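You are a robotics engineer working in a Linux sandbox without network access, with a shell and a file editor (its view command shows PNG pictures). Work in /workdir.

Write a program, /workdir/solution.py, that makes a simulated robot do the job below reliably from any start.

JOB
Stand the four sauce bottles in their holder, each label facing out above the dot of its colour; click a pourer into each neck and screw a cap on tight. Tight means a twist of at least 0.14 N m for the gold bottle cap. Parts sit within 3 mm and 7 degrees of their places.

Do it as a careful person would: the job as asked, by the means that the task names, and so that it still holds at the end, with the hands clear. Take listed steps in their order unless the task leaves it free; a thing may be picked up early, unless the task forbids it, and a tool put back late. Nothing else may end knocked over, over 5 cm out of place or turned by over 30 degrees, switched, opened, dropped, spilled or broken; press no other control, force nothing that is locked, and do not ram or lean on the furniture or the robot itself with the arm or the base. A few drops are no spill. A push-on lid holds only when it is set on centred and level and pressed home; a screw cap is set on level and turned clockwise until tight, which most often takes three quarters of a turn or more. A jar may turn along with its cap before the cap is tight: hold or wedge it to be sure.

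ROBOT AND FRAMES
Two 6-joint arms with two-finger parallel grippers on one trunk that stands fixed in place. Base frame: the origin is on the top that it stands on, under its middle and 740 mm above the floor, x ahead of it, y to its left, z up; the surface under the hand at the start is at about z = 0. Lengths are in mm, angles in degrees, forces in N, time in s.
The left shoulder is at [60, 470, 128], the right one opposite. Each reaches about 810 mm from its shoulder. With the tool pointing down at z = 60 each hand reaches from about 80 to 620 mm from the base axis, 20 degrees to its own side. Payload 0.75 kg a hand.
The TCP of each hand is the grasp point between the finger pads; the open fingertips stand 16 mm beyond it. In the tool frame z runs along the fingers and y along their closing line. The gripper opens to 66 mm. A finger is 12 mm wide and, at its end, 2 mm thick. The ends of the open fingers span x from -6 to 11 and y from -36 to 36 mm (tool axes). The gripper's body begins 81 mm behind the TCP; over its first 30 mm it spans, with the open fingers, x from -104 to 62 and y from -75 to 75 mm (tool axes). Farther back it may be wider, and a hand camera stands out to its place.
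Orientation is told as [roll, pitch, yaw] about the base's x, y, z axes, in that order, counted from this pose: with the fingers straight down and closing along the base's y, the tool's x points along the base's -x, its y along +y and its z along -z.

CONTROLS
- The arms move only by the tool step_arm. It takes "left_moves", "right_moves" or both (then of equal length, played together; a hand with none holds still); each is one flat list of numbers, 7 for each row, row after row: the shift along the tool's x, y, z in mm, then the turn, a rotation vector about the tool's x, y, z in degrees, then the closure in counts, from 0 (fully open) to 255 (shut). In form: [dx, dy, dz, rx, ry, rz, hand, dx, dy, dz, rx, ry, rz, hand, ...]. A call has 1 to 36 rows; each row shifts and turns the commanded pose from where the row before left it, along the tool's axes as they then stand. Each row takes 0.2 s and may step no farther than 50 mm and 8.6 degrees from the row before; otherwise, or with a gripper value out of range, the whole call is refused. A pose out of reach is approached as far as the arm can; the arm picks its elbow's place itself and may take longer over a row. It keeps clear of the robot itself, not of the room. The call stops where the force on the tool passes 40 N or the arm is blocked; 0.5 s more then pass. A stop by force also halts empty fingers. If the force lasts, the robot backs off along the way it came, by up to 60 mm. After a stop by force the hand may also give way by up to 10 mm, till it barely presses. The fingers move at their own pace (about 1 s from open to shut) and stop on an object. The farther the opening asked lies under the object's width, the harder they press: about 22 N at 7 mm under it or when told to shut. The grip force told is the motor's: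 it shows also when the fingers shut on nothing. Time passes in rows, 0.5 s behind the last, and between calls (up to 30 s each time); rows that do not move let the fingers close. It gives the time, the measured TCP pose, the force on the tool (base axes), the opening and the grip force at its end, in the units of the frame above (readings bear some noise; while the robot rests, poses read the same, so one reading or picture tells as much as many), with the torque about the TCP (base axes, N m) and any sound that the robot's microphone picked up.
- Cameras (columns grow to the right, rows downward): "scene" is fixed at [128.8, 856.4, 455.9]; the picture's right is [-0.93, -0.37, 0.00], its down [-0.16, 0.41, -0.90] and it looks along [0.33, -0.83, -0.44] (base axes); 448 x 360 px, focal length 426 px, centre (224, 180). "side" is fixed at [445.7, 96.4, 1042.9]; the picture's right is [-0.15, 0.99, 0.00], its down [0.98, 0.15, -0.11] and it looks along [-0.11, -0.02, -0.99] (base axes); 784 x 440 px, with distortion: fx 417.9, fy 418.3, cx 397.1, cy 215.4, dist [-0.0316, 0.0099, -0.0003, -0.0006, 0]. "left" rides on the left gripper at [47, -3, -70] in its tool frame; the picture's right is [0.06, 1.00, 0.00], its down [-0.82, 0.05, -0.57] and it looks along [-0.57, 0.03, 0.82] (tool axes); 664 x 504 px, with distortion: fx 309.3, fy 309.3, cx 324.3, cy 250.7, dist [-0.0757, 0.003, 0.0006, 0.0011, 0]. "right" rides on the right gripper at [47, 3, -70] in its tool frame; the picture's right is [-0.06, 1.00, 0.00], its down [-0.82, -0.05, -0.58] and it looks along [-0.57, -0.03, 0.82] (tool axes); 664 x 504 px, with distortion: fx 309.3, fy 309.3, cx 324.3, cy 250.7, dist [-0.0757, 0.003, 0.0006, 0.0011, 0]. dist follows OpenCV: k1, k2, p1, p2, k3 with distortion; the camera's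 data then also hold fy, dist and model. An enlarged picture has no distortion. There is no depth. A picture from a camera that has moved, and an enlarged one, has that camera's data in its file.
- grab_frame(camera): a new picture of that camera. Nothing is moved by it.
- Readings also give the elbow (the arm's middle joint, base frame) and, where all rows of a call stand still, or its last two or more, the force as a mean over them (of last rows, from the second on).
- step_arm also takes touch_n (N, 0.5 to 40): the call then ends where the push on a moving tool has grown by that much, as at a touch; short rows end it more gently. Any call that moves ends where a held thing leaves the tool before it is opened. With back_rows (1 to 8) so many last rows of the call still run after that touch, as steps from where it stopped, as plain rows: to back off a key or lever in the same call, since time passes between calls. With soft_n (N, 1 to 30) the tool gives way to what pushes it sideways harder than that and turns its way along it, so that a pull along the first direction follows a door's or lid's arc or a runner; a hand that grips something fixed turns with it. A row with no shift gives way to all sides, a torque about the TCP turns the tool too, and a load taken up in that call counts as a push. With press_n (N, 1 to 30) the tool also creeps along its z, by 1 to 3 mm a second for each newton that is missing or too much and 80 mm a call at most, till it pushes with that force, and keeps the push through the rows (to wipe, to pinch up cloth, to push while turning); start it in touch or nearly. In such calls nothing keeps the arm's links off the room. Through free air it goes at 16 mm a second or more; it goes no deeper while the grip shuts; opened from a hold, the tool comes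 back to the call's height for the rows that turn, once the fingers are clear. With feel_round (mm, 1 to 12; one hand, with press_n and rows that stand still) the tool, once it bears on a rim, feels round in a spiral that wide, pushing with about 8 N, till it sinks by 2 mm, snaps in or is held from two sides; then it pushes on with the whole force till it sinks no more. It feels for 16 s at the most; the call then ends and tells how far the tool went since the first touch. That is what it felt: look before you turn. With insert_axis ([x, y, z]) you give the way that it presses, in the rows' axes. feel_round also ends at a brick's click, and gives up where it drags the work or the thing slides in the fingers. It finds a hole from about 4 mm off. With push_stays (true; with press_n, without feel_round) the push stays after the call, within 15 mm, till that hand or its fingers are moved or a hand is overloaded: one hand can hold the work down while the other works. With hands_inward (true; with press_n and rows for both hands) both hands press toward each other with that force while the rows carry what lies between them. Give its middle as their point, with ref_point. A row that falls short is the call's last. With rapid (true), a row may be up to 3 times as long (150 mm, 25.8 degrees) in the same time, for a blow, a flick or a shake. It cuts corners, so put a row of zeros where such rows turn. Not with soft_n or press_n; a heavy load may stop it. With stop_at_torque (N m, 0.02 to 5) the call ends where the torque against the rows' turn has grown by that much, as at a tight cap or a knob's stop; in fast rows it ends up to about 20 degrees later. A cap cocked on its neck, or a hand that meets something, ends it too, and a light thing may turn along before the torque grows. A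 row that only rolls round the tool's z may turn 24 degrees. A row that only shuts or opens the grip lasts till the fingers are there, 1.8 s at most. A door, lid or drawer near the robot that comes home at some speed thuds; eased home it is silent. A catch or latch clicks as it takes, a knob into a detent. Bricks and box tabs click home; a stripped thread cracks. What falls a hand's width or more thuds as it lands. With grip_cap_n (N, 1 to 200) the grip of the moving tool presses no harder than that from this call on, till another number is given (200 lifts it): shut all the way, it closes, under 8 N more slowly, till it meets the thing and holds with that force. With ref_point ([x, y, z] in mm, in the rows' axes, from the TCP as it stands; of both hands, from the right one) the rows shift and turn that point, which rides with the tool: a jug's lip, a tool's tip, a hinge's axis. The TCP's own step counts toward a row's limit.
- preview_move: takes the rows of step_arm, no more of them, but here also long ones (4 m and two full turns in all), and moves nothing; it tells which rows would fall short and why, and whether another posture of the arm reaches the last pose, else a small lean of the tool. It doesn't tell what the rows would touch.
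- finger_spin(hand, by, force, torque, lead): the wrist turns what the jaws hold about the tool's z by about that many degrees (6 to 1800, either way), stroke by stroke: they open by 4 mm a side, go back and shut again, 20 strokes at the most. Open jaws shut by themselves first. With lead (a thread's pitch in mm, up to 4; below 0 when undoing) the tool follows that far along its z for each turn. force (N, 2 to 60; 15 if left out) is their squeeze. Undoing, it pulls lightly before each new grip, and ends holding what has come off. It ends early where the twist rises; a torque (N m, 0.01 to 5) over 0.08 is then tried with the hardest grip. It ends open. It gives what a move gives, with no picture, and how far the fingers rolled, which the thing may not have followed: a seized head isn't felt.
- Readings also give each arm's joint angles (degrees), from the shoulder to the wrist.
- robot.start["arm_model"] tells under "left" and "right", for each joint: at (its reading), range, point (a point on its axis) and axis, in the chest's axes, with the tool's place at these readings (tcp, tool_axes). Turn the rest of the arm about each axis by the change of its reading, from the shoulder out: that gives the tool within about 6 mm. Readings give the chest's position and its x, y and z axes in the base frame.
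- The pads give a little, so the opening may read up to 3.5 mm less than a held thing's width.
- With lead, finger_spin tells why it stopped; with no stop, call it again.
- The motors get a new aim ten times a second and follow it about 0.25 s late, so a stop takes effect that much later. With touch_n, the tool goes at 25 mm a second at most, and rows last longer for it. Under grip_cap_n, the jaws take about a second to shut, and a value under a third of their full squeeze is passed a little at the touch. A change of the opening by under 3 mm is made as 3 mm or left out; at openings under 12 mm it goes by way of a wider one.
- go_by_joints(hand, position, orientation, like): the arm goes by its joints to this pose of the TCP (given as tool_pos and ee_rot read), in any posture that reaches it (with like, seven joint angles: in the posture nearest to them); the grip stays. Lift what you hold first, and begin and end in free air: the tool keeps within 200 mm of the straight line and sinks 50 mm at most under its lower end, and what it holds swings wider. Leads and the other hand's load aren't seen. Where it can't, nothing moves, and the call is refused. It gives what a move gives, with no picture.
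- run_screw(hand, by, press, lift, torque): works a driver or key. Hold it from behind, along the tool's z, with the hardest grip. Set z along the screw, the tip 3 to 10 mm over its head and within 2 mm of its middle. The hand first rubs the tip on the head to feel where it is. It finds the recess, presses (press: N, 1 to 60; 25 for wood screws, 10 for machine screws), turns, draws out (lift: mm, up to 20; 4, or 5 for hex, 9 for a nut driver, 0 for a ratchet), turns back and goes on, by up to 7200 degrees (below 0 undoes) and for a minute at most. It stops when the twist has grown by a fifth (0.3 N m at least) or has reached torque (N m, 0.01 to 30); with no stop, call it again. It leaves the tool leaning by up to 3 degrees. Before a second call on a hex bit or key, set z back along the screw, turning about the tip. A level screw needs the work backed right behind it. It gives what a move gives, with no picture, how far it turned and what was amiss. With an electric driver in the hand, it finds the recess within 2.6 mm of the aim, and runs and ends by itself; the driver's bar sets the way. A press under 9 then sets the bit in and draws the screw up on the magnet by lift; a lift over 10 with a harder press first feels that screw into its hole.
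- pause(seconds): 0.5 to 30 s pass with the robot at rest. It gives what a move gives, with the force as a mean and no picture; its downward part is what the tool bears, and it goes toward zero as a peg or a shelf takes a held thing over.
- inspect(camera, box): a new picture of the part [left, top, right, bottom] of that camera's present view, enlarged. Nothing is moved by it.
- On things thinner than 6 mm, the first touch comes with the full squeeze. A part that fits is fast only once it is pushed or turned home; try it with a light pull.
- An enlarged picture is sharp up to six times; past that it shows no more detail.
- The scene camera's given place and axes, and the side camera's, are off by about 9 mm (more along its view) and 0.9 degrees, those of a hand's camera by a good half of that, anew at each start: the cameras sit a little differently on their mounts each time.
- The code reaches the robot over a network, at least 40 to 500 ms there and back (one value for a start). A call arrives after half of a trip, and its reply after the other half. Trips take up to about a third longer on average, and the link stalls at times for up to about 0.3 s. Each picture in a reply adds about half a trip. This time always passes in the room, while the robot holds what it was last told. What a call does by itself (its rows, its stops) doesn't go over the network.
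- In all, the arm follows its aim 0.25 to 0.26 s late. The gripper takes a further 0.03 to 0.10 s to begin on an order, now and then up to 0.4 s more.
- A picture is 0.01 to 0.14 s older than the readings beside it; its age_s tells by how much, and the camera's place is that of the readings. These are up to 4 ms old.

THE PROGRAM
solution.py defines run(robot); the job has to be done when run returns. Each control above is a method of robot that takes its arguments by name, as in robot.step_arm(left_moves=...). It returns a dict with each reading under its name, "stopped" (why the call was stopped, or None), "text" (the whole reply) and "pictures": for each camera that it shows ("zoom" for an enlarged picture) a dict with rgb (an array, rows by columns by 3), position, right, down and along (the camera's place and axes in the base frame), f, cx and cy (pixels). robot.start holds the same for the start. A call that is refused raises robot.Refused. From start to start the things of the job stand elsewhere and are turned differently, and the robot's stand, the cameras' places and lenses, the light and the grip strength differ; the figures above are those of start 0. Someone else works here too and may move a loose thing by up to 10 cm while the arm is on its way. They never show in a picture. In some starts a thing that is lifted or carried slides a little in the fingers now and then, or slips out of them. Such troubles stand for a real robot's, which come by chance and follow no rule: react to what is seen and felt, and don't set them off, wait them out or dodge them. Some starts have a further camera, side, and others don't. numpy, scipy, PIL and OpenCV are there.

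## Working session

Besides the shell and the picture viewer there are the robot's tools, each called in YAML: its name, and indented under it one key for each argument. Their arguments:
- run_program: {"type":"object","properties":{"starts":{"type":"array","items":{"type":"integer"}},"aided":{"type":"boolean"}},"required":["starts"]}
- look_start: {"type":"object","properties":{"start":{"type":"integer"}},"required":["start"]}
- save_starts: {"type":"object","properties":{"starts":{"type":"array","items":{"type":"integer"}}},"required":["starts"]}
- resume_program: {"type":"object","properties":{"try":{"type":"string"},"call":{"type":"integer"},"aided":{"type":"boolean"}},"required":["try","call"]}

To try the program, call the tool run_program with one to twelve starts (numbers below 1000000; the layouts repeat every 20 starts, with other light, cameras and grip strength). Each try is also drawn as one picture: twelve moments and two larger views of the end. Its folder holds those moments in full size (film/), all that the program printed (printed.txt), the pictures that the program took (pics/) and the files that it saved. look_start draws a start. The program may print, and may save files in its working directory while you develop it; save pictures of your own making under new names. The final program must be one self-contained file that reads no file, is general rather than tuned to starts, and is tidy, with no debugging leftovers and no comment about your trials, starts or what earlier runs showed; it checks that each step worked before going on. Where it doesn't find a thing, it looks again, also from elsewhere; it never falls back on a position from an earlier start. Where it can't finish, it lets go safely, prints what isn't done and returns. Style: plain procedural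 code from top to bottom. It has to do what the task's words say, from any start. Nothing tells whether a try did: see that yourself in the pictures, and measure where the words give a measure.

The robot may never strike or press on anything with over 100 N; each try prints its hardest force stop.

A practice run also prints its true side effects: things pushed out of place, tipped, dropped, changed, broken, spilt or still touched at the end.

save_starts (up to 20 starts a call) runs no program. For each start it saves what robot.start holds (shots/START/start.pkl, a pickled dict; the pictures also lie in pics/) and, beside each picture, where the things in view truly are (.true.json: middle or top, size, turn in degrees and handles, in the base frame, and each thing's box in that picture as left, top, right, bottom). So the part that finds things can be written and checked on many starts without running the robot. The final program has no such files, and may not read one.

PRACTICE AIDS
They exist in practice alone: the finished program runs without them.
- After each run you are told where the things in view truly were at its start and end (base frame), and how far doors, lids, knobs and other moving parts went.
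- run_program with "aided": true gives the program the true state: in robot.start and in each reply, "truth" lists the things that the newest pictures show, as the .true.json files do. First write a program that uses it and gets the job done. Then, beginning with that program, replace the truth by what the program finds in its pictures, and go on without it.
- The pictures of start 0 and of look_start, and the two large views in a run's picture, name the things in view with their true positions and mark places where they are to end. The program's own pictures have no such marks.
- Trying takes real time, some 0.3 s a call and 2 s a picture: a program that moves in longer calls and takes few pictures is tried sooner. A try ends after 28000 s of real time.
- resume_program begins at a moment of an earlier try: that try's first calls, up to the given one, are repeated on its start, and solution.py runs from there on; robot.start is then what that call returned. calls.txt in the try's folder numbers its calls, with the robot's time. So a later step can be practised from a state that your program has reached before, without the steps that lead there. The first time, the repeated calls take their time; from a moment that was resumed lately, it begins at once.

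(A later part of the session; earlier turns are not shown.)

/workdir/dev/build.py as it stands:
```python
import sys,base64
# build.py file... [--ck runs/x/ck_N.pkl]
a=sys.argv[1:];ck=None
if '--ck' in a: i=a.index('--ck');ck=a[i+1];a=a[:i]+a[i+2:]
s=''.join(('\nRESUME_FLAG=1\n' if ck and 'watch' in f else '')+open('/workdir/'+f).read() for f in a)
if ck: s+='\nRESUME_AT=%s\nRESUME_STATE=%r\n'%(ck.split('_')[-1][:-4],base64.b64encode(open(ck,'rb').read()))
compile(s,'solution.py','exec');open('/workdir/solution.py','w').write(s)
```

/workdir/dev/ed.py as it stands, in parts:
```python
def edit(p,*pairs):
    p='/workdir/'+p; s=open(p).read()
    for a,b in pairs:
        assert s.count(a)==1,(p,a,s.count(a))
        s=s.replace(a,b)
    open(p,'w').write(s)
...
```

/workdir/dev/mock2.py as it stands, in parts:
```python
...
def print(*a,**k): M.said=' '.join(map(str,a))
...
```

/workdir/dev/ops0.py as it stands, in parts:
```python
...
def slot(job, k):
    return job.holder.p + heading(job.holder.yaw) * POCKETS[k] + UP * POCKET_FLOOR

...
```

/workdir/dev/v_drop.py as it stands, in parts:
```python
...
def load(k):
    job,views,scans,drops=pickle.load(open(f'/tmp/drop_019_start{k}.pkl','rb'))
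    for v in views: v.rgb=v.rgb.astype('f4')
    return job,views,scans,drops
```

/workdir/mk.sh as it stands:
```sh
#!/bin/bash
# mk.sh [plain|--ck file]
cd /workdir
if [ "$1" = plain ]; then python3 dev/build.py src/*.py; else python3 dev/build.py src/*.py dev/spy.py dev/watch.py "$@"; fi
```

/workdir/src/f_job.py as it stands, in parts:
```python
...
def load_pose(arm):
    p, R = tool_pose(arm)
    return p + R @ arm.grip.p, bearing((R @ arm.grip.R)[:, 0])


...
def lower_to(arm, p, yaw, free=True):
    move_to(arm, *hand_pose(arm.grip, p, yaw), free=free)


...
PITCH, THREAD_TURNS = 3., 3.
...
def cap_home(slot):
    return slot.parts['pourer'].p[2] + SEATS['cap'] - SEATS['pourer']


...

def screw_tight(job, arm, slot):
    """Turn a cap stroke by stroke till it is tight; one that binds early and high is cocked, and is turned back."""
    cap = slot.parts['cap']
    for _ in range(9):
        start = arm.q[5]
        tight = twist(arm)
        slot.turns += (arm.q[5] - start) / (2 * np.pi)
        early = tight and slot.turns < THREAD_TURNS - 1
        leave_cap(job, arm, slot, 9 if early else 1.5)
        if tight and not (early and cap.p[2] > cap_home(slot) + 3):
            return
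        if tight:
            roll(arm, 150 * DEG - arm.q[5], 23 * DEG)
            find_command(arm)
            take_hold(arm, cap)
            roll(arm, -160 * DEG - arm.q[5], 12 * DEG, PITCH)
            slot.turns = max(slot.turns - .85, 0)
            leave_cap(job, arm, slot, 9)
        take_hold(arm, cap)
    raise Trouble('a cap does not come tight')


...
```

```bash
cd /workdir; cut -c1-210 runs/036_start248/say.txt | head -70; wc -l runs/036_start248/say.txt
```

```text
589 stock h(376,-81) l(510,-115) w(980,0) w(0,879) w(0,-920) b(377,-43) b(374,30) p(376,-118) b(376,-118) p(376,30) p(377,-191) b(376,-192) c(376,-44) c(387,29) c(376,-192) c(376,-118) p(377,-44)
589 == done [3 3 3 2] clock 1262.00
589 == done [3 3 3 2] clock 1262.00
589 == done [3 3 3 2] clock 1262.00
594   trim [-0.33 -0.71 -1.62] 0
595   closed 31.20 32.70
596   step {'stop_at_torque': 0.25} roll 152 foot [377.81  31.43 107.05] tq 0.03 w 31.20 
596   let go at [377.81  31.43 107.05] [-4.80 5.40 -0.40]
600   locate cap [376.1   28.01 102.39] 0.92 err [ 1.1 -1.5  2.4] tilt 0
604   trim [-0.14  0.87 -1.94] 3
605   closed 31.60 33.00
606   step {'stop_at_torque': 0.25} roll 151 foot [376.74  28.22 102.19] tq 0.04 w 31.50 
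606   let go at [376.74  28.22 102.19] [13.80 -18.60 8.60]
610   locate cap [376.35  27.7  102.16] 0.90 err [ 0.4 -0.8  2.2] tilt 0
614   trim [ 0.56 -0.38  2.73] 3
615   closed 31.70 33.30
616   step {'stop_at_torque': 0.25} roll 152 foot [377.62  28.66 102.68] tq 0.00 w 31.70 
616   let go at [377.62  28.66 102.68] [-5.80 7.30 -5.20]
620   locate cap [376.27  29.69  98.78] 0.85 err [ 0.3  0.2 -1.2] tilt 0
622   trim [ 0.06 -0.18  0.09] 1
623   closed 30.90 33.00
624   step {'stop_at_torque': 0.25} roll 152 foot [376.98  29.71  99.02] tq 0.03 w 30.90 
624   let go at [376.98  29.71  99.02] [9.40 -14.70 2.60]
628   locate cap [375.56  30.94  97.72] 0.86 err [-0.4  1.4 -2.3] tilt 0
630   trim [ 0.65 -0.51  2.09] 1
631   closed 31.90 33.20
632   step {'stop_at_torque': 0.25} roll 152 foot [375.48  31.7   98.83] tq 0.04 w 31.90 
632   let go at [375.48  31.7   98.83] [-1.30 1.60 -4.00]
636   locate cap [375.79  30.66  97.66] 0.85 err [-0.2  1.1 -2.3] tilt 0
637   trim [0.72 0.82 2.1 ] 0
638   closed 31.30 33.10
639   step {'stop_at_torque': 0.25} roll 151 foot [375.21  30.27  97.58] tq 0.04 w 31.30 
639   let go at [375.21  30.27  97.58] [-4.60 6.30 3.20]
643   locate cap [375.73  31.1   98.13] 0.83 err [-0.3  1.6 -1.9] tilt 0
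646   trim [-0.26 -0.42  0.37] 2
647   closed 31.50 33.20
648   step {'stop_at_torque': 0.25} roll 152 foot [375.86  29.46  98.15] tq 0.04 w 31.50 
648   let go at [375.86  29.46  98.15] [2.50 -6.10 -1.00]
652   locate cap [375.11  30.42  97.81] 0.85 err [-0.9  0.9 -2.2] tilt 0
653   trim [ 0.67  0.23 -2.83] 0
654   closed 31.90 32.90
655   step {'stop_at_torque': 0.25} roll 151 foot [374.82  29.93  98.56] tq 0.02 w 31.90 
655   let go at [374.82  29.93  98.56] [6.10 -8.40 1.40]
659   locate cap [375.14  30.76  97.46] 0.86 err [-0.8  1.2 -2.5] tilt 0
662   trim [-0.05  0.04 -2.81] 2
663   closed 31.10 33.00
664   step {'stop_at_torque': 0.25} roll 152 foot [374.7   30.    97.68] tq 0.00 w 31.10 
664   let go at [374.7   30.    97.68] [4.70 -6.10 3.10]
668   locate cap [376.48  30.05 100.11] 0.89 err [0.5 0.5 0.1] tilt 0
669   trim [ 1.12 -0.19  0.75] 0
670   closed 31.70 33.00
670 TROUBLE a cap does not come tight 0.89 [30 0.48]
670 == done [3 3 3 2] clock 1476.60
670   let go at [375.42  29.8  100.1 ] [-9.40 13.70 -0.90]
677   trim [-0.71 -0.17 -1.99] 0
678   closed 31.70 33.00
679   step {'stop_at_torque': 0.25} roll 152 foot [377.15  30.07 101.39] tq 0.07 w 31.70 
679   let go at [377.15  30.07 101.39] [-3.80 4.80 -5.50]
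683   locate cap [375.75  31.11  97.67] 0.86 err [-0.2  1.6 -2.3] tilt 0
685   trim [ 0.34  0.25 -0.1 ] 1
686   closed 31.60 33.00
687   step {'stop_at_torque': 0.25} roll 151 foot [375.57  31.31  97.92] tq 0.03 w 31.60 
687   let go at [375.57  31.31  97.92] [2.20 -4.30 -2.50]
691   locate cap [375.95  31.08  97.55] 0.85 err [-0.   1.6 -2.4] tilt 0
693   trim [-0.28 -0.72  1.42] 1
694   closed 31.20 32.60
695   step {'stop_at_torque': 0.25} roll 152 foot [375.68  30.06  98.96] tq -0.01 w 31.20 
695   let go at [375.68  30.06  98.96] [7.60 -13.20 4.10]
699   locate cap [374.93  29.93  98.27] 0.86 err [-1.   1.4 -1.7] tilt 0
700   trim [ 0.95 -0.32  1.21] 0
406 runs/036_start248/say.txt
```

```bash
cd /workdir; grep -c heard runs/036_start248/say.txt; cat > /tmp/e.py <<'E'
exec(open('/workdir/dev/ed.py').read())
edit('src/f_job.py',
('''def screw_tight(job, arm, slot):
''','''def reseat_cap(arm, slot):
    """Lift a cap that spins without taking its thread, and set it on anew."""
    for height in (18, 7):
        lower_to(arm, np.r_[slot.parts['pourer'].p[:2], cap_home(slot) + height], load_pose(arm)[1], free=False)
    slot.turns = 0.


def screw_tight(job, arm, slot):
'''),
('''    for _ in range(9):
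        start = arm.q[5]
''','''    for _ in range(12):
        if slot.turns > THREAD_TURNS + 2:
            reseat_cap(arm, slot)
        start = arm.q[5]
'''))
E
python3 /tmp/e.py; sed -n '/^def reseat_cap/,/^def resume/p' src/f_job.py; ./mk.sh --ck runs/035_start248/ck_560.pkl; cat /tmp/m0.txt | grep -E "Not|\{|\(.*\[" | cut -c1-200; wc -l /tmp/m0.txt
```

```text
0
def reseat_cap(arm, slot):
    """Lift a cap that spins without taking its thread, and set it on anew."""
    for height in (18, 7):
        lower_to(arm, np.r_[slot.parts['pourer'].p[:2], cap_home(slot) + height], load_pose(arm)[1], free=False)
    slot.turns = 0.


def screw_tight(job, arm, slot):
    """Turn a cap stroke by stroke till it is tight; one that binds early and high is cocked, and is turned back."""
    cap = slot.parts['cap']
    for _ in range(12):
        if slot.turns > THREAD_TURNS + 2:
            reseat_cap(arm, slot)
        start = arm.q[5]
        tight = twist(arm)
        slot.turns += (arm.q[5] - start) / (2 * np.pi)
        early = tight and slot.turns < THREAD_TURNS - 1
        leave_cap(job, arm, slot, 9 if early else 1.5)
        if tight and not (early and cap.p[2] > cap_home(slot) + 3):
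            return
        if tight:
            roll(arm, 150 * DEG - arm.q[5], 23 * DEG)
            find_command(arm)
            take_hold(arm, cap)
            roll(arm, -160 * DEG - arm.q[5], 12 * DEG, PITCH)
            slot.turns = max(slot.turns - .85, 0)
            leave_cap(job, arm, slot, 9)
        take_hold(arm, cap)
    raise Trouble('a cap does not come tight')


def resume(job, kind, slot):
86 /tmp/m0.txt
```

resume_program:
  try: "runs/035_start248"
  call: 560
  aided: true

```text
start 248: the program ran to its end; ended at 1491 s after 114 calls; force stops 0; side effects: none; picture: runs/037_start248/film.png
truly, at the start (base frame, mm): oak bottle holder middle [375.0, -82.0, 16.0], turned 90.0 degrees; chocolate sauce bottle middle [413.0, -309.0, 52.0], turned -3.0 degrees; raspberry sauce bottle middle [148.0, 73.0, 52.0], turned 56.0 degrees; lemon sauce bottle middle [185.0, -105.0, 52.0], turned 173.0 degrees; blueberry sauce bottle middle [350.0, 128.0, 52.0], turned 47.0 degrees; white pourer middle [127.0, 247.0, 12.0], turned -169.0 degrees; white pourer middle [488.0, 246.0, 12.0], turned 84.0 degrees; white pourer middle [458.0, -81.0, 12.0], turned -165.0 degrees; white pourer middle [203.0, 212.0, 12.0], turned 52.0 degrees; gold bottle cap middle [266.0, -74.0, 16.0], turned 15.0 degrees; gold bottle cap middle [214.0, -224.0, 16.0], turned 16.0 degrees; gold bottle cap middle [486.0, -452.0, 16.0], turned -80.0 degrees; gold bottle cap middle [268.0, -266.0, 16.0], turned 3.0 degrees; bottling leaflet middle [604.0, -120.0, 133.0], turned -92.0 degrees
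truly, at the end (base frame, mm): oak bottle holder middle [375.0, -82.0, 16.0], turned 90.0 degrees; chocolate sauce bottle middle [375.0, -193.0, 62.0], turned 88.0 degrees; raspberry sauce bottle middle [375.0, -119.0, 62.0], turned 87.0 degrees; lemon sauce bottle middle [375.0, -45.0, 62.0], turned 88.0 degrees; blueberry sauce bottle middle [375.0, 28.0, 62.0], turned 89.0 degrees; gold bottle cap middle [375.0, 28.0, 116.0], turned -61.0 degrees; gold bottle cap middle [375.0, -119.0, 116.0], turned 163.0 degrees; gold bottle cap middle [375.0, -45.0, 116.0], turned 134.0 degrees; gold bottle cap middle [375.0, -193.0, 116.0], turned -141.0 degrees
Done: four bottles stand in the holder, with pourers clicked in and caps tight.
troubles: ['the right arm was stopped: stopped in row 6 (right hand): the held thing left the tool; the commanded pose is now the measured one', 'a pourer is not where it was', 'a cap is not where it was']
```

```bash
cd /workdir; grep -E "step|locate cap" runs/037_start248/say.txt | cut -c1-150 | tail -24
```

```text
596   step {'stop_at_torque': 0.25} roll 152 foot [377.12  30.71 106.81] tq 0.01 w 30.90 
600   locate cap [376.41  27.67 102.22] 0.91 err [ 0.4 -0.9  2.2] tilt 0
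605   step {'stop_at_torque': 0.25} roll 151 foot [377.83  27.11 101.46] tq 0.16 w 30.90 
609   locate cap [376.46  27.35 101.87] 0.87 err [ 0.5 -1.2  1.9] tilt 0
612   step {'stop_at_torque': 0.25} roll 152 foot [377.78  27.88 101.68] tq -0.01 w 31.90 
616   locate cap [376.68  28.51 101.29] 0.91 err [ 0.7 -0.   1.3] tilt 0
619   step {'stop_at_torque': 0.25} roll 151 foot [375.86  29.58 102.49] tq 0.01 w 30.90 
623   locate cap [374.94  30.54  97.71] 0.86 err [-0.   1.  -2.3] tilt 0
626   step {'stop_at_torque': 0.25} roll 152 foot [374.91  30.69  98.72] tq 0.04 w 31.50 
630   locate cap [376.52  28.01 101.9 ] 0.91 err [ 0.5 -0.5  1.9] tilt 0
635   step {'stop_at_torque': 0.25} roll 152 foot [377.18  27.97 101.72] tq 0.06 w 31.90 
639   locate cap [376.14  28.16  99.95] 0.88 err [ 0.2 -0.4 -0.1] tilt 0
644   step {'stop_at_torque': 0.25} roll 151 foot [375.82  29.58 105.41] tq 0.07 w 30.90 
648   locate cap [375.32  30.58 103.51] 0.87 err [-0.7  1.1 -2.5] tilt 0
651   step {'stop_at_torque': 0.25} roll 152 foot [375.94  30.83 101.22] tq 0.04 w 31.70 
655   locate cap [374.45  31.22 100.91] 0.86 err [-0.5  1.7 -3.1] tilt 0
658   step {'stop_at_torque': 0.25} roll 151 foot [374.75  31.51  98.84] tq 0.04 w 31.50 
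662   locate cap [375.09  30.35  99.1 ] 0.86 err [-0.9  0.8 -1.9] tilt 0
666   step {'stop_at_torque': 0.25} roll -10 foot [374.74  32.26  99.09] tq -0.02 w 30.90 stopped in row 18 (left hand): the torque grew by the amount
667   step {} roll -8 foot [374.46  32.1   99.09] tq 0.51 w 30.90 
672   locate cap [375.58  30.15  97.87] 0.86 err [-0.4  1.6 -2.1] tilt 0
```

```bash
cd /workdir; ./mk.sh; cp -r src dev/src_038
```

```text
(no output)
```

run_program:
  starts: [252,253,254,255,256,257,258,259,260,261,262,268]
  aided: true

```text
start 252: the program ran to its end; ended at 1278 s after 566 calls; force stops 0; side effects: none; picture: runs/038_start252/film.png
truly, at the start (base frame, mm): oak bottle holder middle [387.0, -10.0, 16.0], turned 96.0 degrees; chocolate sauce bottle middle [265.0, -245.0, 52.0], turned -6.0 degrees; raspberry sauce bottle middle [219.0, 188.0, 52.0], turned -63.0 degrees; lemon sauce bottle middle [312.0, -415.0, 52.0], turned 126.0 degrees; blueberry sauce bottle middle [352.0, 352.0, 52.0], turned -122.0 degrees; white pourer middle [270.0, -28.0, 12.0], turned -160.0 degrees; white pourer middle [216.0, 114.0, 12.0], turned 178.0 degrees; white pourer middle [523.0, 231.0, 12.0], turned -127.0 degrees; white pourer middle [366.0, 202.0, 12.0], turned 30.0 degrees; gold bottle cap middle [110.0, -61.0, 16.0], turned 46.0 degrees; gold bottle cap middle [261.0, -151.0, 16.0], turned 31.0 degrees; gold bottle cap middle [335.0, -304.0, 16.0], turned -150.0 degrees; gold bottle cap middle [177.0, -147.0, 16.0], turned 11.0 degrees; bottling leaflet middle [593.0, -105.0, 133.0], turned -92.0 degrees
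truly, at the end (base frame, mm): oak bottle holder middle [351.0, -5.0, 16.0], turned 92.0 degrees; chocolate sauce bottle middle [355.0, -117.0, 62.0], turned 90.0 degrees; raspberry sauce bottle middle [352.0, -42.0, 62.0], turned 91.0 degrees; lemon sauce bottle middle [350.0, 31.0, 62.0], turned 90.0 degrees; blueberry sauce bottle middle [347.0, 105.0, 62.0], turned 89.0 degrees; white pourer middle [355.0, -117.0, 117.0], turned 44.0 degrees; white pourer middle [350.0, 31.0, 117.0], turned -18.0 degrees; white pourer middle [352.0, -42.0, 117.0], turned -162.0 degrees; white pourer middle [347.0, 105.0, 117.0], turned -162.0 degrees; gold bottle cap middle [350.0, 31.0, 116.0], turned 150.0 degrees; gold bottle cap middle [347.0, 105.0, 116.0], turned -134.0 degrees; gold bottle cap middle [355.0, -117.0, 116.0], turned 27.0 degrees; gold bottle cap middle [352.0, -42.0, 116.0], turned 168.0 degrees
Done: four bottles stand in the holder, with pourers clicked in and caps tight.
troubles: []

start 253: the program ran to its end; ended at 1027 s after 511 calls; force stops 0; side effects: none; picture: runs/038_start253/film.png
truly, at the start (base frame, mm): oak bottle holder middle [273.0, 7.0, 16.0], turned 19.0 degrees; chocolate sauce bottle middle [542.0, -233.0, 52.0], turned 23.0 degrees; raspberry sauce bottle middle [425.0, 401.0, 52.0], turned 46.0 degrees; lemon sauce bottle middle [302.0, -131.0, 52.0], turned -92.0 degrees; blueberry sauce bottle middle [337.0, 219.0, 52.0], turned 26.0 degrees; white pourer middle [471.0, 204.0, 12.0], turned -178.0 degrees; white pourer middle [359.0, 339.0, 12.0], turned 67.0 degrees; white pourer middle [186.0, 404.0, 12.0], turned -9.0 degrees; white pourer middle [496.0, 480.0, 12.0], turned 79.0 degrees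; gold bottle cap middle [455.0, -295.0, 16.0], turned 48.0 degrees; gold bottle cap middle [305.0, -213.0, 16.0], turned -49.0 degrees; gold bottle cap middle [389.0, -275.0, 16.0], turned 130.0 degrees; gold bottle cap middle [493.0, -161.0, 16.0], turned 11.0 degrees; bottling leaflet middle [618.0, 153.0, 133.0], turned -90.0 degrees
truly, at the end (base frame, mm): oak bottle holder middle [287.0, 8.0, 16.0], turned 31.0 degrees; chocolate sauce bottle middle [192.0, -49.0, 62.0], turned 29.0 degrees; raspberry sauce bottle middle [256.0, -11.0, 62.0], turned 29.0 degrees; lemon sauce bottle middle [319.0, 27.0, 62.0], turned 29.0 degrees; blueberry sauce bottle middle [382.0, 65.0, 62.0], turned 28.0 degrees; white pourer middle [382.0, 65.0, 117.0], turned -13.0 degrees; white pourer middle [256.0, -11.0, 117.0], turned -171.0 degrees; white pourer middle [192.0, -49.0, 117.0], turned -89.0 degrees; white pourer middle [319.0, 27.0, 117.0], turned 174.0 degrees; gold bottle cap middle [382.0, 65.0, 116.0], turned 139.0 degrees; gold bottle cap middle [192.0, -49.0, 116.0], turned 132.0 degrees; gold bottle cap middle [256.0, -11.0, 116.0], turned -25.0 degrees; gold bottle cap middle [319.0, 27.0, 116.0], turned 78.0 degrees
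Done: four bottles stand in the holder, with pourers clicked in and caps tight.
troubles: []

start 254: the program ran to its end; ended at 1268 s after 590 calls; force stops 0; side effects: none; picture: runs/038_start254/film.png
truly, at the start (base frame, mm): oak bottle holder middle [230.0, 187.0, 16.0], turned 3.0 degrees; chocolate sauce bottle middle [298.0, 35.0, 52.0], turned 6.0 degrees; raspberry sauce bottle middle [150.0, 320.0, 52.0], turned -72.0 degrees; lemon sauce bottle middle [365.0, -39.0, 52.0], turned -35.0 degrees; blueberry sauce bottle middle [483.0, 417.0, 52.0], turned 152.0 degrees; white pourer middle [311.0, 398.0, 12.0], turned 176.0 degrees; white pourer middle [410.0, 418.0, 12.0], turned 81.0 degrees; white pourer middle [236.0, 315.0, 12.0], turned -72.0 degrees; white pourer middle [362.0, 399.0, 12.0], turned 81.0 degrees; gold bottle cap middle [206.0, -69.0, 16.0], turned -66.0 degrees; gold bottle cap middle [178.0, -269.0, 16.0], turned 8.0 degrees; gold bottle cap middle [381.0, -134.0, 16.0], turned 125.0 degrees; gold bottle cap middle [316.0, -333.0, 16.0], turned 0.0 degrees; bottling leaflet middle [555.0, 66.0, 133.0], turned -89.0 degrees
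truly, at the end (base frame, mm): oak bottle holder middle [267.0, 201.0, 16.0], turned -9.0 degrees; chocolate sauce bottle middle [157.0, 218.0, 62.0], turned -11.0 degrees; raspberry sauce bottle middle [230.0, 207.0, 62.0], turned -11.0 degrees; lemon sauce bottle middle [303.0, 195.0, 62.0], turned -11.0 degrees; blueberry sauce bottle middle [376.0, 184.0, 62.0], turned -11.0 degrees; white pourer middle [157.0, 218.0, 117.0], turned -111.0 degrees; white pourer middle [376.0, 184.0, 117.0], turned -136.0 degrees; white pourer middle [230.0, 207.0, 117.0], turned -14.0 degrees; white pourer middle [303.0, 195.0, 117.0], turned -175.0 degrees; gold bottle cap middle [157.0, 218.0, 116.0], turned 98.0 degrees; gold bottle cap middle [303.0, 195.0, 116.0], turned -151.0 degrees; gold bottle cap middle [230.0, 207.0, 116.0], turned -61.0 degrees; gold bottle cap middle [376.0, 184.0, 116.0], turned -124.0 degrees
Done: four bottles stand in the holder, with pourers clicked in and caps tight.
troubles: ['a pourer is not where it was']

start 255: the program ran to its end; ended at 1267 s after 578 calls; force stops 0; side effects: none; picture: runs/038_start255/film.png
truly, at the start (base frame, mm): oak bottle holder middle [427.0, -33.0, 16.0], turned -87.0 degrees; chocolate sauce bottle middle [181.0, -164.0, 52.0], turned 91.0 degrees; raspberry sauce bottle middle [353.0, 313.0, 52.0], turned -74.0 degrees; lemon sauce bottle middle [220.0, 0.0, 52.0], turned 51.0 degrees; blueberry sauce bottle middle [282.0, 170.0, 52.0], turned 42.0 degrees; white pourer middle [590.0, 399.0, 12.0], turned -83.0 degrees; white pourer middle [455.0, 275.0, 12.0], turned 167.0 degrees; white pourer middle [296.0, 63.0, 12.0], turned 115.0 degrees; white pourer middle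 [540.0, 278.0, 12.0], turned 90.0 degrees; gold bottle cap middle [507.0, -4.0, 16.0], turned 97.0 degrees; gold bottle cap middle [517.0, -314.0, 16.0], turned 10.0 degrees; gold bottle cap middle [280.0, -323.0, 16.0], turned -119.0 degrees; gold bottle cap middle [335.0, -188.0, 16.0], turned 166.0 degrees; bottling leaflet middle [645.0, 12.0, 133.0], turned -91.0 degrees
truly, at the end (base frame, mm): oak bottle holder middle [410.0, -29.0, 16.0], turned -92.0 degrees; chocolate sauce bottle middle [413.0, 83.0, 62.0], turned -90.0 degrees; raspberry sauce bottle middle [410.0, 9.0, 62.0], turned -93.0 degrees; lemon sauce bottle middle [408.0, -65.0, 62.0], turned -92.0 degrees; blueberry sauce bottle middle [406.0, -139.0, 62.0], turned -92.0 degrees; white pourer middle [410.0, 9.0, 117.0], turned 21.0 degrees; white pourer middle [413.0, 83.0, 117.0], turned -61.0 degrees; white pourer middle [408.0, -65.0, 117.0], turned 152.0 degrees; white pourer middle [406.0, -139.0, 117.0], turned 119.0 degrees; gold bottle cap middle [413.0, 83.0, 116.0], turned 169.0 degrees; gold bottle cap middle [406.0, -139.0, 116.0], turned -170.0 degrees; gold bottle cap middle [408.0, -65.0, 116.0], turned 52.0 degrees; gold bottle cap middle [410.0, 9.0, 116.0], turned 37.0 degrees
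Done: four bottles stand in the holder, with pourers clicked in and caps tight.
troubles: []

start 256: the program ran to its end; ended at 1128 s after 558 calls; force stops 0; side effects: none; picture: runs/038_start256/film.png
truly, at the start (base frame, mm): oak bottle holder middle [222.0, -17.0, 16.0], turned -4.0 degrees; chocolate sauce bottle middle [441.0, -401.0, 52.0], turned -54.0 degrees; raspberry sauce bottle middle [259.0, 97.0, 52.0], turned -77.0 degrees; lemon sauce bottle middle [168.0, -303.0, 52.0], turned 66.0 degrees; blueberry sauce bottle middle [97.0, 257.0, 52.0], turned 26.0 degrees; white pourer middle [228.0, 170.0, 12.0], turned -41.0 degrees; white pourer middle [375.0, 254.0, 12.0], turned 107.0 degrees; white pourer middle [300.0, 249.0, 12.0], turned 162.0 degrees; white pourer middle [132.0, 126.0, 12.0], turned -75.0 degrees; gold bottle cap middle [316.0, -295.0, 16.0], turned -141.0 degrees; gold bottle cap middle [211.0, -207.0, 16.0], turned 93.0 degrees; gold bottle cap middle [353.0, -382.0, 16.0], turned 31.0 degrees; gold bottle cap middle [126.0, -171.0, 16.0], turned -134.0 degrees; bottling leaflet middle [537.0, -8.0, 133.0], turned -88.0 degrees
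truly, at the end (base frame, mm): oak bottle holder middle [238.0, -7.0, 16.0], turned -11.0 degrees; chocolate sauce bottle middle [130.0, 16.0, 62.0], turned -11.0 degrees; raspberry sauce bottle middle [202.0, 1.0, 62.0], turned -13.0 degrees; lemon sauce bottle middle [275.0, -15.0, 62.0], turned -12.0 degrees; blueberry sauce bottle middle [347.0, -29.0, 62.0], turned -13.0 degrees; white pourer middle [347.0, -29.0, 117.0], turned -109.0 degrees; white pourer middle [202.0, 1.0, 117.0], turned -78.0 degrees; white pourer middle [130.0, 16.0, 117.0], turned -45.0 degrees; white pourer middle [275.0, -15.0, 117.0], turned -112.0 degrees; gold bottle cap middle [275.0, -15.0, 116.0], turned 77.0 degrees; gold bottle cap middle [347.0, -29.0, 116.0], turned -94.0 degrees; gold bottle cap middle [202.0, 1.0, 116.0], turned -94.0 degrees; gold bottle cap middle [130.0, 16.0, 116.0], turned -23.0 degrees
Done: four bottles stand in the holder, with pourers clicked in and caps tight.
troubles: []

start 257: the program ran to its end; ended at 1355 s after 611 calls; force stops 0; side effects: none; picture: runs/038_start257/film.png
truly, at the start (base frame, mm): oak bottle holder middle [389.0, 32.0, 16.0], turned 146.0 degrees; chocolate sauce bottle middle [576.0, -173.0, 52.0], turned -112.0 degrees; raspberry sauce bottle middle [438.0, 367.0, 52.0], turned -59.0 degrees; lemon sauce bottle middle [384.0, -149.0, 52.0], turned -20.0 degrees; blueberry sauce bottle middle [524.0, 421.0, 52.0], turned 109.0 degrees; white pourer middle [212.0, 368.0, 12.0], turned -2.0 degrees; white pourer middle [249.0, 187.0, 12.0], turned 69.0 degrees; white pourer middle [437.0, 188.0, 12.0], turned 11.0 degrees; white pourer middle [266.0, 314.0, 12.0], turned -148.0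 degrees; gold bottle cap middle [481.0, -132.0, 16.0], turned -155.0 degrees; gold bottle cap middle [523.0, -263.0, 16.0], turned -70.0 degrees; gold bottle cap middle [469.0, -206.0, 16.0], turned -98.0 degrees; gold bottle cap middle [161.0, -70.0, 16.0], turned -161.0 degrees; bottling leaflet middle [658.0, 118.0, 133.0], turned -91.0 degrees
truly, at the end (base frame, mm): oak bottle holder middle [372.0, 17.0, 16.0], turned 140.0 degrees; chocolate sauce bottle middle [457.0, -55.0, 62.0], turned 138.0 degrees; raspberry sauce bottle middle [400.0, -7.0, 62.0], turned 138.0 degrees; lemon sauce bottle middle [344.0, 41.0, 62.0], turned 139.0 degrees; blueberry sauce bottle middle [287.0, 88.0, 62.0], turned 140.0 degrees; white pourer middle [344.0, 41.0, 117.0], turned 135.0 degrees; white pourer middle [457.0, -55.0, 117.0], turned 10.0 degrees; white pourer middle [400.0, -7.0, 117.0], turned -50.0 degrees; white pourer middle [287.0, 88.0, 117.0], turned -14.0 degrees; gold bottle cap middle [287.0, 88.0, 116.0], turned 9.0 degrees; gold bottle cap middle [400.0, -7.0, 116.0], turned 115.0 degrees; gold bottle cap middle [457.0, -55.0, 116.0], turned 68.0 degrees; gold bottle cap middle [344.0, 41.0, 116.0], turned -11.0 degrees
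Done: four bottles stand in the holder, with pourers clicked in and caps tight.
troubles: []

start 258: the program ran to its end; ended at 1700 s after 858 calls; force stops 0; side effects: none; picture: runs/038_start258/film.png
truly, at the start (base frame, mm): oak bottle holder middle [361.0, 199.0, 16.0], turned -84.0 degrees; chocolate sauce bottle middle [353.0, -279.0, 52.0], turned -123.0 degrees; raspberry sauce bottle middle [480.0, 151.0, 52.0], turned -83.0 degrees; lemon sauce bottle middle [481.0, -273.0, 52.0], turned -114.0 degrees; blueberry sauce bottle middle [470.0, 338.0, 52.0], turned 28.0 degrees; white pourer middle [259.0, 166.0, 12.0], turned -166.0 degrees; white pourer middle [85.0, 181.0, 12.0], turned -41.0 degrees; white pourer middle [273.0, 393.0, 12.0], turned 122.0 degrees; white pourer middle [448.0, 252.0, 12.0], turned 46.0 degrees; gold bottle cap middle [411.0, -35.0, 16.0], turned -55.0 degrees; gold bottle cap middle [406.0, -122.0, 16.0], turned 146.0 degrees; gold bottle cap middle [468.0, 63.0, 16.0], turned 38.0 degrees; gold bottle cap middle [173.0, 19.0, 16.0], turned -35.0 degrees; bottling leaflet middle [656.0, 21.0, 133.0], turned -90.0 degrees
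truly, at the end (base frame, mm): oak bottle holder middle [361.0, 199.0, 16.0], turned -84.0 degrees; chocolate sauce bottle middle [350.0, 309.0, 62.0], turned -87.0 degrees; raspberry sauce bottle middle [357.0, 236.0, 62.0], turned -87.0 degrees; lemon sauce bottle middle [365.0, 162.0, 62.0], turned -87.0 degrees; blueberry sauce bottle middle [372.0, 89.0, 62.0], turned -85.0 degrees; white pourer middle [357.0, 236.0, 117.0], turned 91.0 degrees; white pourer middle [7.0, 137.0, 12.0], turned -27.0 degrees; white pourer middle [350.0, 309.0, 117.0], turned -82.0 degrees; white pourer middle [365.0, 162.0, 117.0], turned -170.0 degrees; gold bottle cap middle [365.0, 162.0, 116.0], turned 149.0 degrees; gold bottle cap middle [406.0, -122.0, 16.0], turned 146.0 degrees; gold bottle cap middle [350.0, 309.0, 116.0], turned -145.0 degrees; gold bottle cap middle [357.0, 236.0, 116.0], turned -153.0 degrees
Not done: the pourer at the blue dot, the cap at the blue dot - troubles: a pourer is not where it was; no pourer was found; no pourer was found; no pourer was found; no pourer was found; no pourer was found; no pourer was found; no pourer was found
troubles: ['a pourer is not where it was', 'no pourer was found', 'no pourer was found', 'no pourer was found', 'no pourer was found', 'no pourer was found', 'no pourer was found', 'no pourer was found']

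start 259: the program ran to its end; ended at 1179 s after 505 calls; force stops 0; side effects: none; picture: runs/038_start259/film.png
truly, at the start (base frame, mm): oak bottle holder middle [375.0, 169.0, 16.0], turned 92.0 degrees; chocolate sauce bottle middle [313.0, -83.0, 52.0], turned 72.0 degrees; raspberry sauce bottle middle [484.0, 469.0, 52.0], turned -94.0 degrees; lemon sauce bottle middle [478.0, 108.0, 52.0], turned 95.0 degrees; blueberry sauce bottle middle [352.0, 420.0, 52.0], turned -108.0 degrees; white pourer middle [215.0, 300.0, 12.0], turned -158.0 degrees; white pourer middle [234.0, 424.0, 12.0], turned -36.0 degrees; white pourer middle [262.0, 136.0, 12.0], turned -63.0 degrees; white pourer middle [264.0, 529.0, 12.0], turned 102.0 degrees; gold bottle cap middle [228.0, -24.0, 16.0], turned 44.0 degrees; gold bottle cap middle [334.0, -204.0, 16.0], turned -49.0 degrees; gold bottle cap middle [537.0, -136.0, 16.0], turned 77.0 degrees; gold bottle cap middle [467.0, -125.0, 16.0], turned 44.0 degrees; bottling leaflet middle [640.0, 138.0, 133.0], turned -94.0 degrees
truly, at the end (base frame, mm): oak bottle holder middle [375.0, 169.0, 16.0], turned 92.0 degrees; chocolate sauce bottle middle [380.0, 59.0, 62.0], turned 91.0 degrees; raspberry sauce bottle middle [377.0, 132.0, 62.0], turned 89.0 degrees; lemon sauce bottle middle [374.0, 206.0, 62.0], turned 90.0 degrees; blueberry sauce bottle middle [371.0, 280.0, 62.0], turned 91.0 degrees; white pourer middle [374.0, 206.0, 117.0], turned 6.0 degrees; white pourer middle [380.0, 59.0, 117.0], turned 89.0 degrees; white pourer middle [371.0, 280.0, 117.0], turned -159.0 degrees; white pourer middle [377.0, 132.0, 117.0], turned -162.0 degrees; gold bottle cap middle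 [380.0, 59.0, 116.0], turned -133.0 degrees; gold bottle cap middle [374.0, 206.0, 116.0], turned 160.0 degrees; gold bottle cap middle [371.0, 280.0, 116.0], turned -110.0 degrees; gold bottle cap middle [377.0, 132.0, 116.0], turned -54.0 degrees
Done: four bottles stand in the holder, with pourers clicked in and caps tight.
troubles: []

start 260: the program ran to its end; ended at 1112 s after 531 calls; force stops 1, the hardest at 49 N; side effects: none; picture: runs/038_start260/film.png
truly, at the start (base frame, mm): oak bottle holder middle [279.0, 168.0, 16.0], turned 5.0 degrees; chocolate sauce bottle middle [382.0, 41.0, 52.0], turned -35.0 degrees; raspberry sauce bottle middle [415.0, 331.0, 52.0], turned 150.0 degrees; lemon sauce bottle middle [423.0, -207.0, 52.0], turned -32.0 degrees; blueberry sauce bottle middle [668.0, 256.0, 52.0], turned -114.0 degrees; white pourer middle [203.0, 404.0, 12.0], turned -167.0 degrees; white pourer middle [548.0, 384.0, 12.0], turned 173.0 degrees; white pourer middle [486.0, 223.0, 12.0], turned 14.0 degrees; white pourer middle [332.0, 301.0, 12.0], turned -139.0 degrees; gold bottle cap middle [474.0, 54.0, 16.0], turned 38.0 degrees; gold bottle cap middle [381.0, -50.0, 16.0], turned 118.0 degrees; gold bottle cap middle [279.0, -246.0, 16.0], turned -43.0 degrees; gold bottle cap middle [311.0, -61.0, 16.0], turned -65.0 degrees; bottling leaflet middle [650.0, -4.0, 133.0], turned -93.0 degrees
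truly, at the end (base frame, mm): oak bottle holder middle [279.0, 167.0, 16.0], turned 5.0 degrees; chocolate sauce bottle middle [169.0, 157.0, 62.0], turned 3.0 degrees; raspberry sauce bottle middle [243.0, 164.0, 62.0], turned 3.0 degrees; lemon sauce bottle middle [316.0, 171.0, 62.0], turned 2.0 degrees; blueberry sauce bottle middle [390.0, 177.0, 62.0], turned 3.0 degrees; white pourer middle [243.0, 164.0, 117.0], turned -39.0 degrees; white pourer middle [316.0, 171.0, 117.0], turned -61.0 degrees; white pourer middle [390.0, 177.0, 117.0], turned 144.0 degrees; white pourer middle [169.0, 157.0, 117.0], turned -24.0 degrees; gold bottle cap middle [169.0, 157.0, 116.0], turned 153.0 degrees; gold bottle cap middle [316.0, 171.0, 116.0], turned -76.0 degrees; gold bottle cap middle [390.0, 177.0, 116.0], turned 177.0 degrees; gold bottle cap middle [243.0, 164.0, 116.0], turned 108.0 degrees
Done: four bottles stand in the holder, with pourers clicked in and caps tight.
troubles: ['the left arm was stopped: stopped in row 6 (left hand): the force on the tool passed its limit at 49 N (the readings are from after the stop); the commanded pose is now the measured one']

start 261: the program ran to its end; ended at 1121 s after 553 calls; force stops 0; side effects: none; picture: runs/038_start261/film.png
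truly, at the start (base frame, mm): oak bottle holder middle [424.0, 87.0, 16.0], turned 119.0 degrees; chocolate sauce bottle middle [202.0, 48.0, 52.0], turned -87.0 degrees; raspberry sauce bottle middle [300.0, 453.0, 52.0], turned 93.0 degrees; lemon sauce bottle middle [390.0, -310.0, 52.0], turned 21.0 degrees; blueberry sauce bottle middle [419.0, 349.0, 52.0], turned 111.0 degrees; white pourer middle [285.0, 70.0, 12.0], turned -4.0 degrees; white pourer middle [199.0, 103.0, 12.0], turned -73.0 degrees; white pourer middle [176.0, 161.0, 12.0], turned -136.0 degrees; white pourer middle [271.0, 391.0, 12.0], turned -173.0 degrees; gold bottle cap middle [191.0, -130.0, 16.0], turned -29.0 degrees; gold bottle cap middle [337.0, -133.0, 16.0], turned 164.0 degrees; gold bottle cap middle [430.0, -167.0, 16.0], turned 126.0 degrees; gold bottle cap middle [186.0, -234.0, 16.0], turned -17.0 degrees; bottling leaflet middle [645.0, 122.0, 133.0], turned -90.0 degrees
truly, at the end (base frame, mm): oak bottle holder middle [408.0, 80.0, 16.0], turned 111.0 degrees; chocolate sauce bottle middle [447.0, -23.0, 62.0], turned 110.0 degrees; raspberry sauce bottle middle [421.0, 45.0, 62.0], turned 109.0 degrees; lemon sauce bottle middle [394.0, 115.0, 62.0], turned 111.0 degrees; blueberry sauce bottle middle [367.0, 184.0, 62.0], turned 109.0 degrees; white pourer middle [447.0, -23.0, 117.0], turned 105.0 degrees; white pourer middle [367.0, 184.0, 117.0], turned 132.0 degrees; white pourer middle [394.0, 115.0, 117.0], turned 66.0 degrees; white pourer middle [421.0, 45.0, 117.0], turned -20.0 degrees; gold bottle cap middle [421.0, 45.0, 116.0], turned 180.0 degrees; gold bottle cap middle [394.0, 115.0, 116.0], turned -71.0 degrees; gold bottle cap middle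 [367.0, 184.0, 116.0], turned -11.0 degrees; gold bottle cap middle [447.0, -23.0, 116.0], turned 154.0 degrees
Done: four bottles stand in the holder, with pourers clicked in and caps tight.
troubles: []

start 262: the program ran to its end; ended at 1399 s after 678 calls; force stops 1, the hardest at 43 N; side effects: none; picture: runs/038_start262/film.png
truly, at the start (base frame, mm): oak bottle holder middle [171.0, 112.0, 16.0], turned -1.0 degrees; chocolate sauce bottle middle [187.0, -353.0, 52.0], turned -65.0 degrees; raspberry sauce bottle middle [510.0, 341.0, 52.0], turned -9.0 degrees; lemon sauce bottle middle [547.0, -321.0, 52.0], turned 50.0 degrees; blueberry sauce bottle middle [463.0, 201.0, 52.0], turned 132.0 degrees; white pourer middle [457.0, 4.0, 12.0], turned -152.0 degrees; white pourer middle [220.0, 237.0, 12.0], turned -147.0 degrees; white pourer middle [322.0, -93.0, 12.0], turned -121.0 degrees; white pourer middle [383.0, 307.0, 12.0], turned 101.0 degrees; gold bottle cap middle [289.0, -4.0, 16.0], turned 139.0 degrees; gold bottle cap middle [301.0, -266.0, 16.0], turned 0.0 degrees; gold bottle cap middle [373.0, -32.0, 16.0], turned 26.0 degrees; gold bottle cap middle [164.0, -44.0, 16.0], turned -152.0 degrees; bottling leaflet middle [608.0, -38.0, 133.0], turned -91.0 degrees
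truly, at the end (base frame, mm): oak bottle holder middle [180.0, 117.0, 16.0], turned -9.0 degrees; chocolate sauce bottle middle [72.0, 136.0, 62.0], turned -9.0 degrees; raspberry sauce bottle middle [144.0, 124.0, 62.0], turned -11.0 degrees; lemon sauce bottle middle [218.0, 111.0, 62.0], turned -9.0 degrees; blueberry sauce bottle middle [290.0, 99.0, 62.0], turned -10.0 degrees; white pourer middle [218.0, 111.0, 117.0], turned -84.0 degrees; white pourer middle [144.0, 124.0, 117.0], turned 111.0 degrees; white pourer middle [290.0, 99.0, 117.0], turned -120.0 degrees; white pourer middle [72.0, 136.0, 117.0], turned -102.0 degrees; gold bottle cap middle [72.0, 136.0, 116.0], turned -112.0 degrees; gold bottle cap middle [290.0, 99.0, 116.0], turned 180.0 degrees; gold bottle cap middle [218.0, 111.0, 116.0], turned -144.0 degrees; gold bottle cap middle [144.0, 124.0, 116.0], turned 6.0 degrees
Done: four bottles stand in the holder, with pourers clicked in and caps tight.
troubles: ['a pourer is not where it was', 'a cap does not go over its pourer']

start 268: the program ran to its end; ended at 1042 s after 516 calls; force stops 0; side effects: none; picture: runs/038_start268/film.png
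truly, at the start (base frame, mm): oak bottle holder middle [375.0, -82.0, 16.0], turned 90.0 degrees; chocolate sauce bottle middle [413.0, -309.0, 52.0], turned -3.0 degrees; raspberry sauce bottle middle [148.0, 73.0, 52.0], turned 56.0 degrees; lemon sauce bottle middle [185.0, -105.0, 52.0], turned 172.0 degrees; blueberry sauce bottle middle [350.0, 128.0, 52.0], turned 47.0 degrees; white pourer middle [127.0, 247.0, 12.0], turned -169.0 degrees; white pourer middle [488.0, 246.0, 12.0], turned 84.0 degrees; white pourer middle [458.0, -81.0, 12.0], turned -165.0 degrees; white pourer middle [203.0, 212.0, 12.0], turned 52.0 degrees; gold bottle cap middle [266.0, -74.0, 16.0], turned 15.0 degrees; gold bottle cap middle [214.0, -224.0, 16.0], turned 16.0 degrees; gold bottle cap middle [485.0, -452.0, 16.0], turned -80.0 degrees; gold bottle cap middle [268.0, -267.0, 16.0], turned 3.0 degrees; bottling leaflet middle [604.0, -120.0, 133.0], turned -92.0 degrees
truly, at the end (base frame, mm): oak bottle holder middle [375.0, -82.0, 16.0], turned 90.0 degrees; chocolate sauce bottle middle [375.0, -193.0, 62.0], turned 87.0 degrees; raspberry sauce bottle middle [375.0, -119.0, 62.0], turned 88.0 degrees; lemon sauce bottle middle [375.0, -45.0, 62.0], turned 87.0 degrees; blueberry sauce bottle middle [375.0, 29.0, 62.0], turned 88.0 degrees; white pourer middle [375.0, -119.0, 117.0], turned -81.0 degrees; white pourer middle [375.0, -193.0, 117.0], turned -129.0 degrees; white pourer middle [375.0, 29.0, 117.0], turned -150.0 degrees; gold bottle cap middle [375.0, 29.0, 116.0], turned -93.0 degrees; gold bottle cap middle [375.0, -119.0, 116.0], turned 163.0 degrees; gold bottle cap middle [375.0, -45.0, 116.0], turned 137.0 degrees; gold bottle cap middle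 [375.0, -193.0, 116.0], turned -141.0 degrees
Done: four bottles stand in the holder, with pourers clicked in and caps tight.
troubles: []
```

```bash
cd /workdir; grep -B7 -A4 TROUBLE runs/038_start260/say.txt | cut -c1-220 | head -24; echo; grep -B9 -A12 "TROUBLE a cap" runs/038_start262/say.txt | cut -c1-220; grep "passed its limit" runs/038_start262/say.txt | cut -c1-200; echo; grep -m1 -B4 -A6 TROUBLE runs/038_start258/say.txt | cut -c1-220; python3 - <<'E'
import pickle
s=pickle.load(open('/workdir/shots/0/start.pkl','rb'))
for j in s['arm_model']['left']['joints'] if 'joints' in s['arm_model']['left'] else [s['arm_model']['left']]: print(j if len(str(j))<300 else str(j)[:1500])
E
```

```text
68   trim [ 0.34 -0.1   0.51] 0
69   closed 42.50 32.70
72   in hand [ 1.29 -0.56 63.82] lean 1.0 0.97 w 42.50 at [233.01 241.73 145.53] err [-3.5  1.   0.5] tilt 1 dyaw 0
72   locate holder [276.59 167.49  -1.31] [90 0.27] err [ 0.1 -1.2 -1.3] tilt 0 dyaw 0
76   in hand [ 0.99 -0.54 63.83] lean 0.3 0.99 w 42.50 at [239.44 165.24  43.11] err [-2.   0.5  0.1] tilt 1 dyaw 0
78   trim [-0.43 -0.22  1.11] 2
79   step {} roll 114 foot [240.52 164.07  26.99] tq 0.02 w 42.50 stops so far: 1, the hardest at 49 N | stopped in row 6 (left hand): the force on the tool passed its limit at 49 N (the readings are from after the stop)
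79 TROUBLE the left arm was stopped: stopped in row 6 (left hand): the force on the tool passed its limit at 49 N (the readings are from after the stop); the commanded pose is now the measured one 0.99 [100 0.96]
79 == done [0 0 0 0] clock 154.20
79 SET DOWN [420. 335.   0.]
83   in hand [ 0.75  0.16 62.8 ] lean 0.3 0.95 w 42.50 at [420.84 335.5   35.53] err [-2.6  1.8  1.5] tilt 1 dyaw -1
85   let go at [419.74 334.56   1.62] [2.30 -1.40 13.40]

454 PICK cap left [240.82 -24.3    0.  ] lean 0 cost 4
458   locate cap [240.72 -23.1    0.  ] 0.91 err [2.2 1.4 0. ] tilt 0
460   locate cap [240.66 -23.62  -1.36] 0.79 err [ 2.2  0.9 -1.4] tilt 0
461   trim [ 0.57 -0.24 -1.66] 0
462   closed 31.70 32.70
465   in hand [ 2.06 -0.02 28.99] lean 0.6 0.79 w 31.70 at [208.34 172.33 151.87] err [-0.2 -1.2  1.9] tilt 1
465   locate pourer [218.42 153.9  105.21] 1.00 err [-0.1  0.4  0.2] tilt 0
468   in hand [ 0.22  0.06 31.07] lean 0.1 0.88 w 31.70 at [218.52 155.79 118.77] err [ 0.   1.3 -0.2] tilt 1
473   trim [-0.55  0.66 -0.56] 5
474 TROUBLE a cap does not go over its pourer 0.88 [43 0.77]
474 == done [3 2 2 2] clock 969.20
474 SET DOWN [240. -10.   0.]
477   in hand [-2.27  0.48 33.89] lean 0.1 0.64 w 31.70 at [238.95 -15.19  32.9 ] err [ 1.5 -1.7 -2.1] tilt 7
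479   let go at [240.33  -9.68  -1.05] [0.20 -4.40 4.40]
483 PICK cap left [240.33  -9.68   0.  ] lean 0 cost 4
485   locate cap [240.67  -9.92   0.  ] 0.89 err [3.2 1.6 0. ] tilt 0
487   locate cap [239.91 -10.02  -0.14] 0.84 err [ 2.4  1.5 -0.1] tilt 0
488   trim [-0.82 -0.76  0.04] 0
489   closed 31.70 32.90
492   in hand [ 0.75 -0.02 28.12] lean 0.7 0.80 w 31.70 at [208.28 172.33 146.36] err [-0.2 -1.2  1.4] tilt 1
492   locate pourer [218.94 153.58 104.67] 1.00 err [-0.6  1.1 -0.3] tilt 0
495   in hand [-1.27  0.11 30.38] lean 0.5 0.89 w 31.70 at [219.29 153.45 118.66] err [-0.2  0.9 -0.3] tilt 1
379   step {'press_n': 28, 'feel_round': 3} roll -161 foot [335.35  48.44 107.18] tq -0.01 w 11.90 the left tool went since the first touch: [1.1, -0.5, -0.9] | stops so far: 1, the hardest at 43 N | 

253   locate pourer [363.65 167.09 104.22] 0.85 err [-0.7 -0.2 -0.8] tilt 0
253 == done [2 2 2 1] clock 530.80
253 PICK pourer left [ 85.6  180.41  -0.  ] lean 21 cost 4
256   locate pourer [ 86.05 180.97  -0.  ] 1.00 err [ 1.7 -4.3 -0. ] tilt 0
258 TROUBLE a pourer is not where it was None None
258 == done [2 2 2 1] clock 542.50
312 stock h(361,204) l(564,29) w(989,0) w(0,918) w(0,-875) b(364,167) b(354,241) p(364,167) b(373,93) p(346,314) p(355,241) b(347,314) c(471,69) c(411,-118) c(415,-31) c(176,21)
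312 TROUBLE no pourer was found 0.24 [23 0.41]
312 == done [2 2 2 1] clock 627.90
366 stock h(361,203) l(564,29) w(989,0) w(0,918) w(0,-875) b(365,167) b(355,240) p(364,167) b(374,93) p(346,314) p(355,240) b(347,314) c(470,69) c(415,-30) c(411,-117) c(176,21)
366 TROUBLE no pourer was found 0.23 [19 0.34]
{'at': [49.12, -1.38, 0.0, 80.35, -0.12, 101.45, 49.09], 'range': [[-175.0, 175.0], [-104.0, 70.0], [0.0, 0.0], [2.0, 178.0], [-175.0, 175.0], [-105.0, 126.0], [-175.0, 175.0]], 'point': [[60.0, 470.0, -48.0], [60.0, 470.0, 0.0], [60.0, 470.0, 0.0], [94.2, 430.4, 301.4], [222.7, 282.0, 339.6], [287.0, 207.8, 358.8], [286.6, 208.6, 254.0]], 'axis': [[0.0, 0.0, -1.0], [0.756, 0.6545, 0.0], [0.0, 0.0, 0.0], [0.756, 0.6545, 0.0], [-0.6424, 0.7421, -0.1913], [0.7558, 0.6548, 0.0021], [0.0032, -0.007, 1.0]], 'slides': [False, False, False, False, False, False, False], 'tcp': [286.4, 209.2, 159.0], 'tool_axes': [[-1.0, -0.0007, 0.0024], [-0.0007, 1.0, 0.007], [-0.0024, 0.007, -1.0]]}
```

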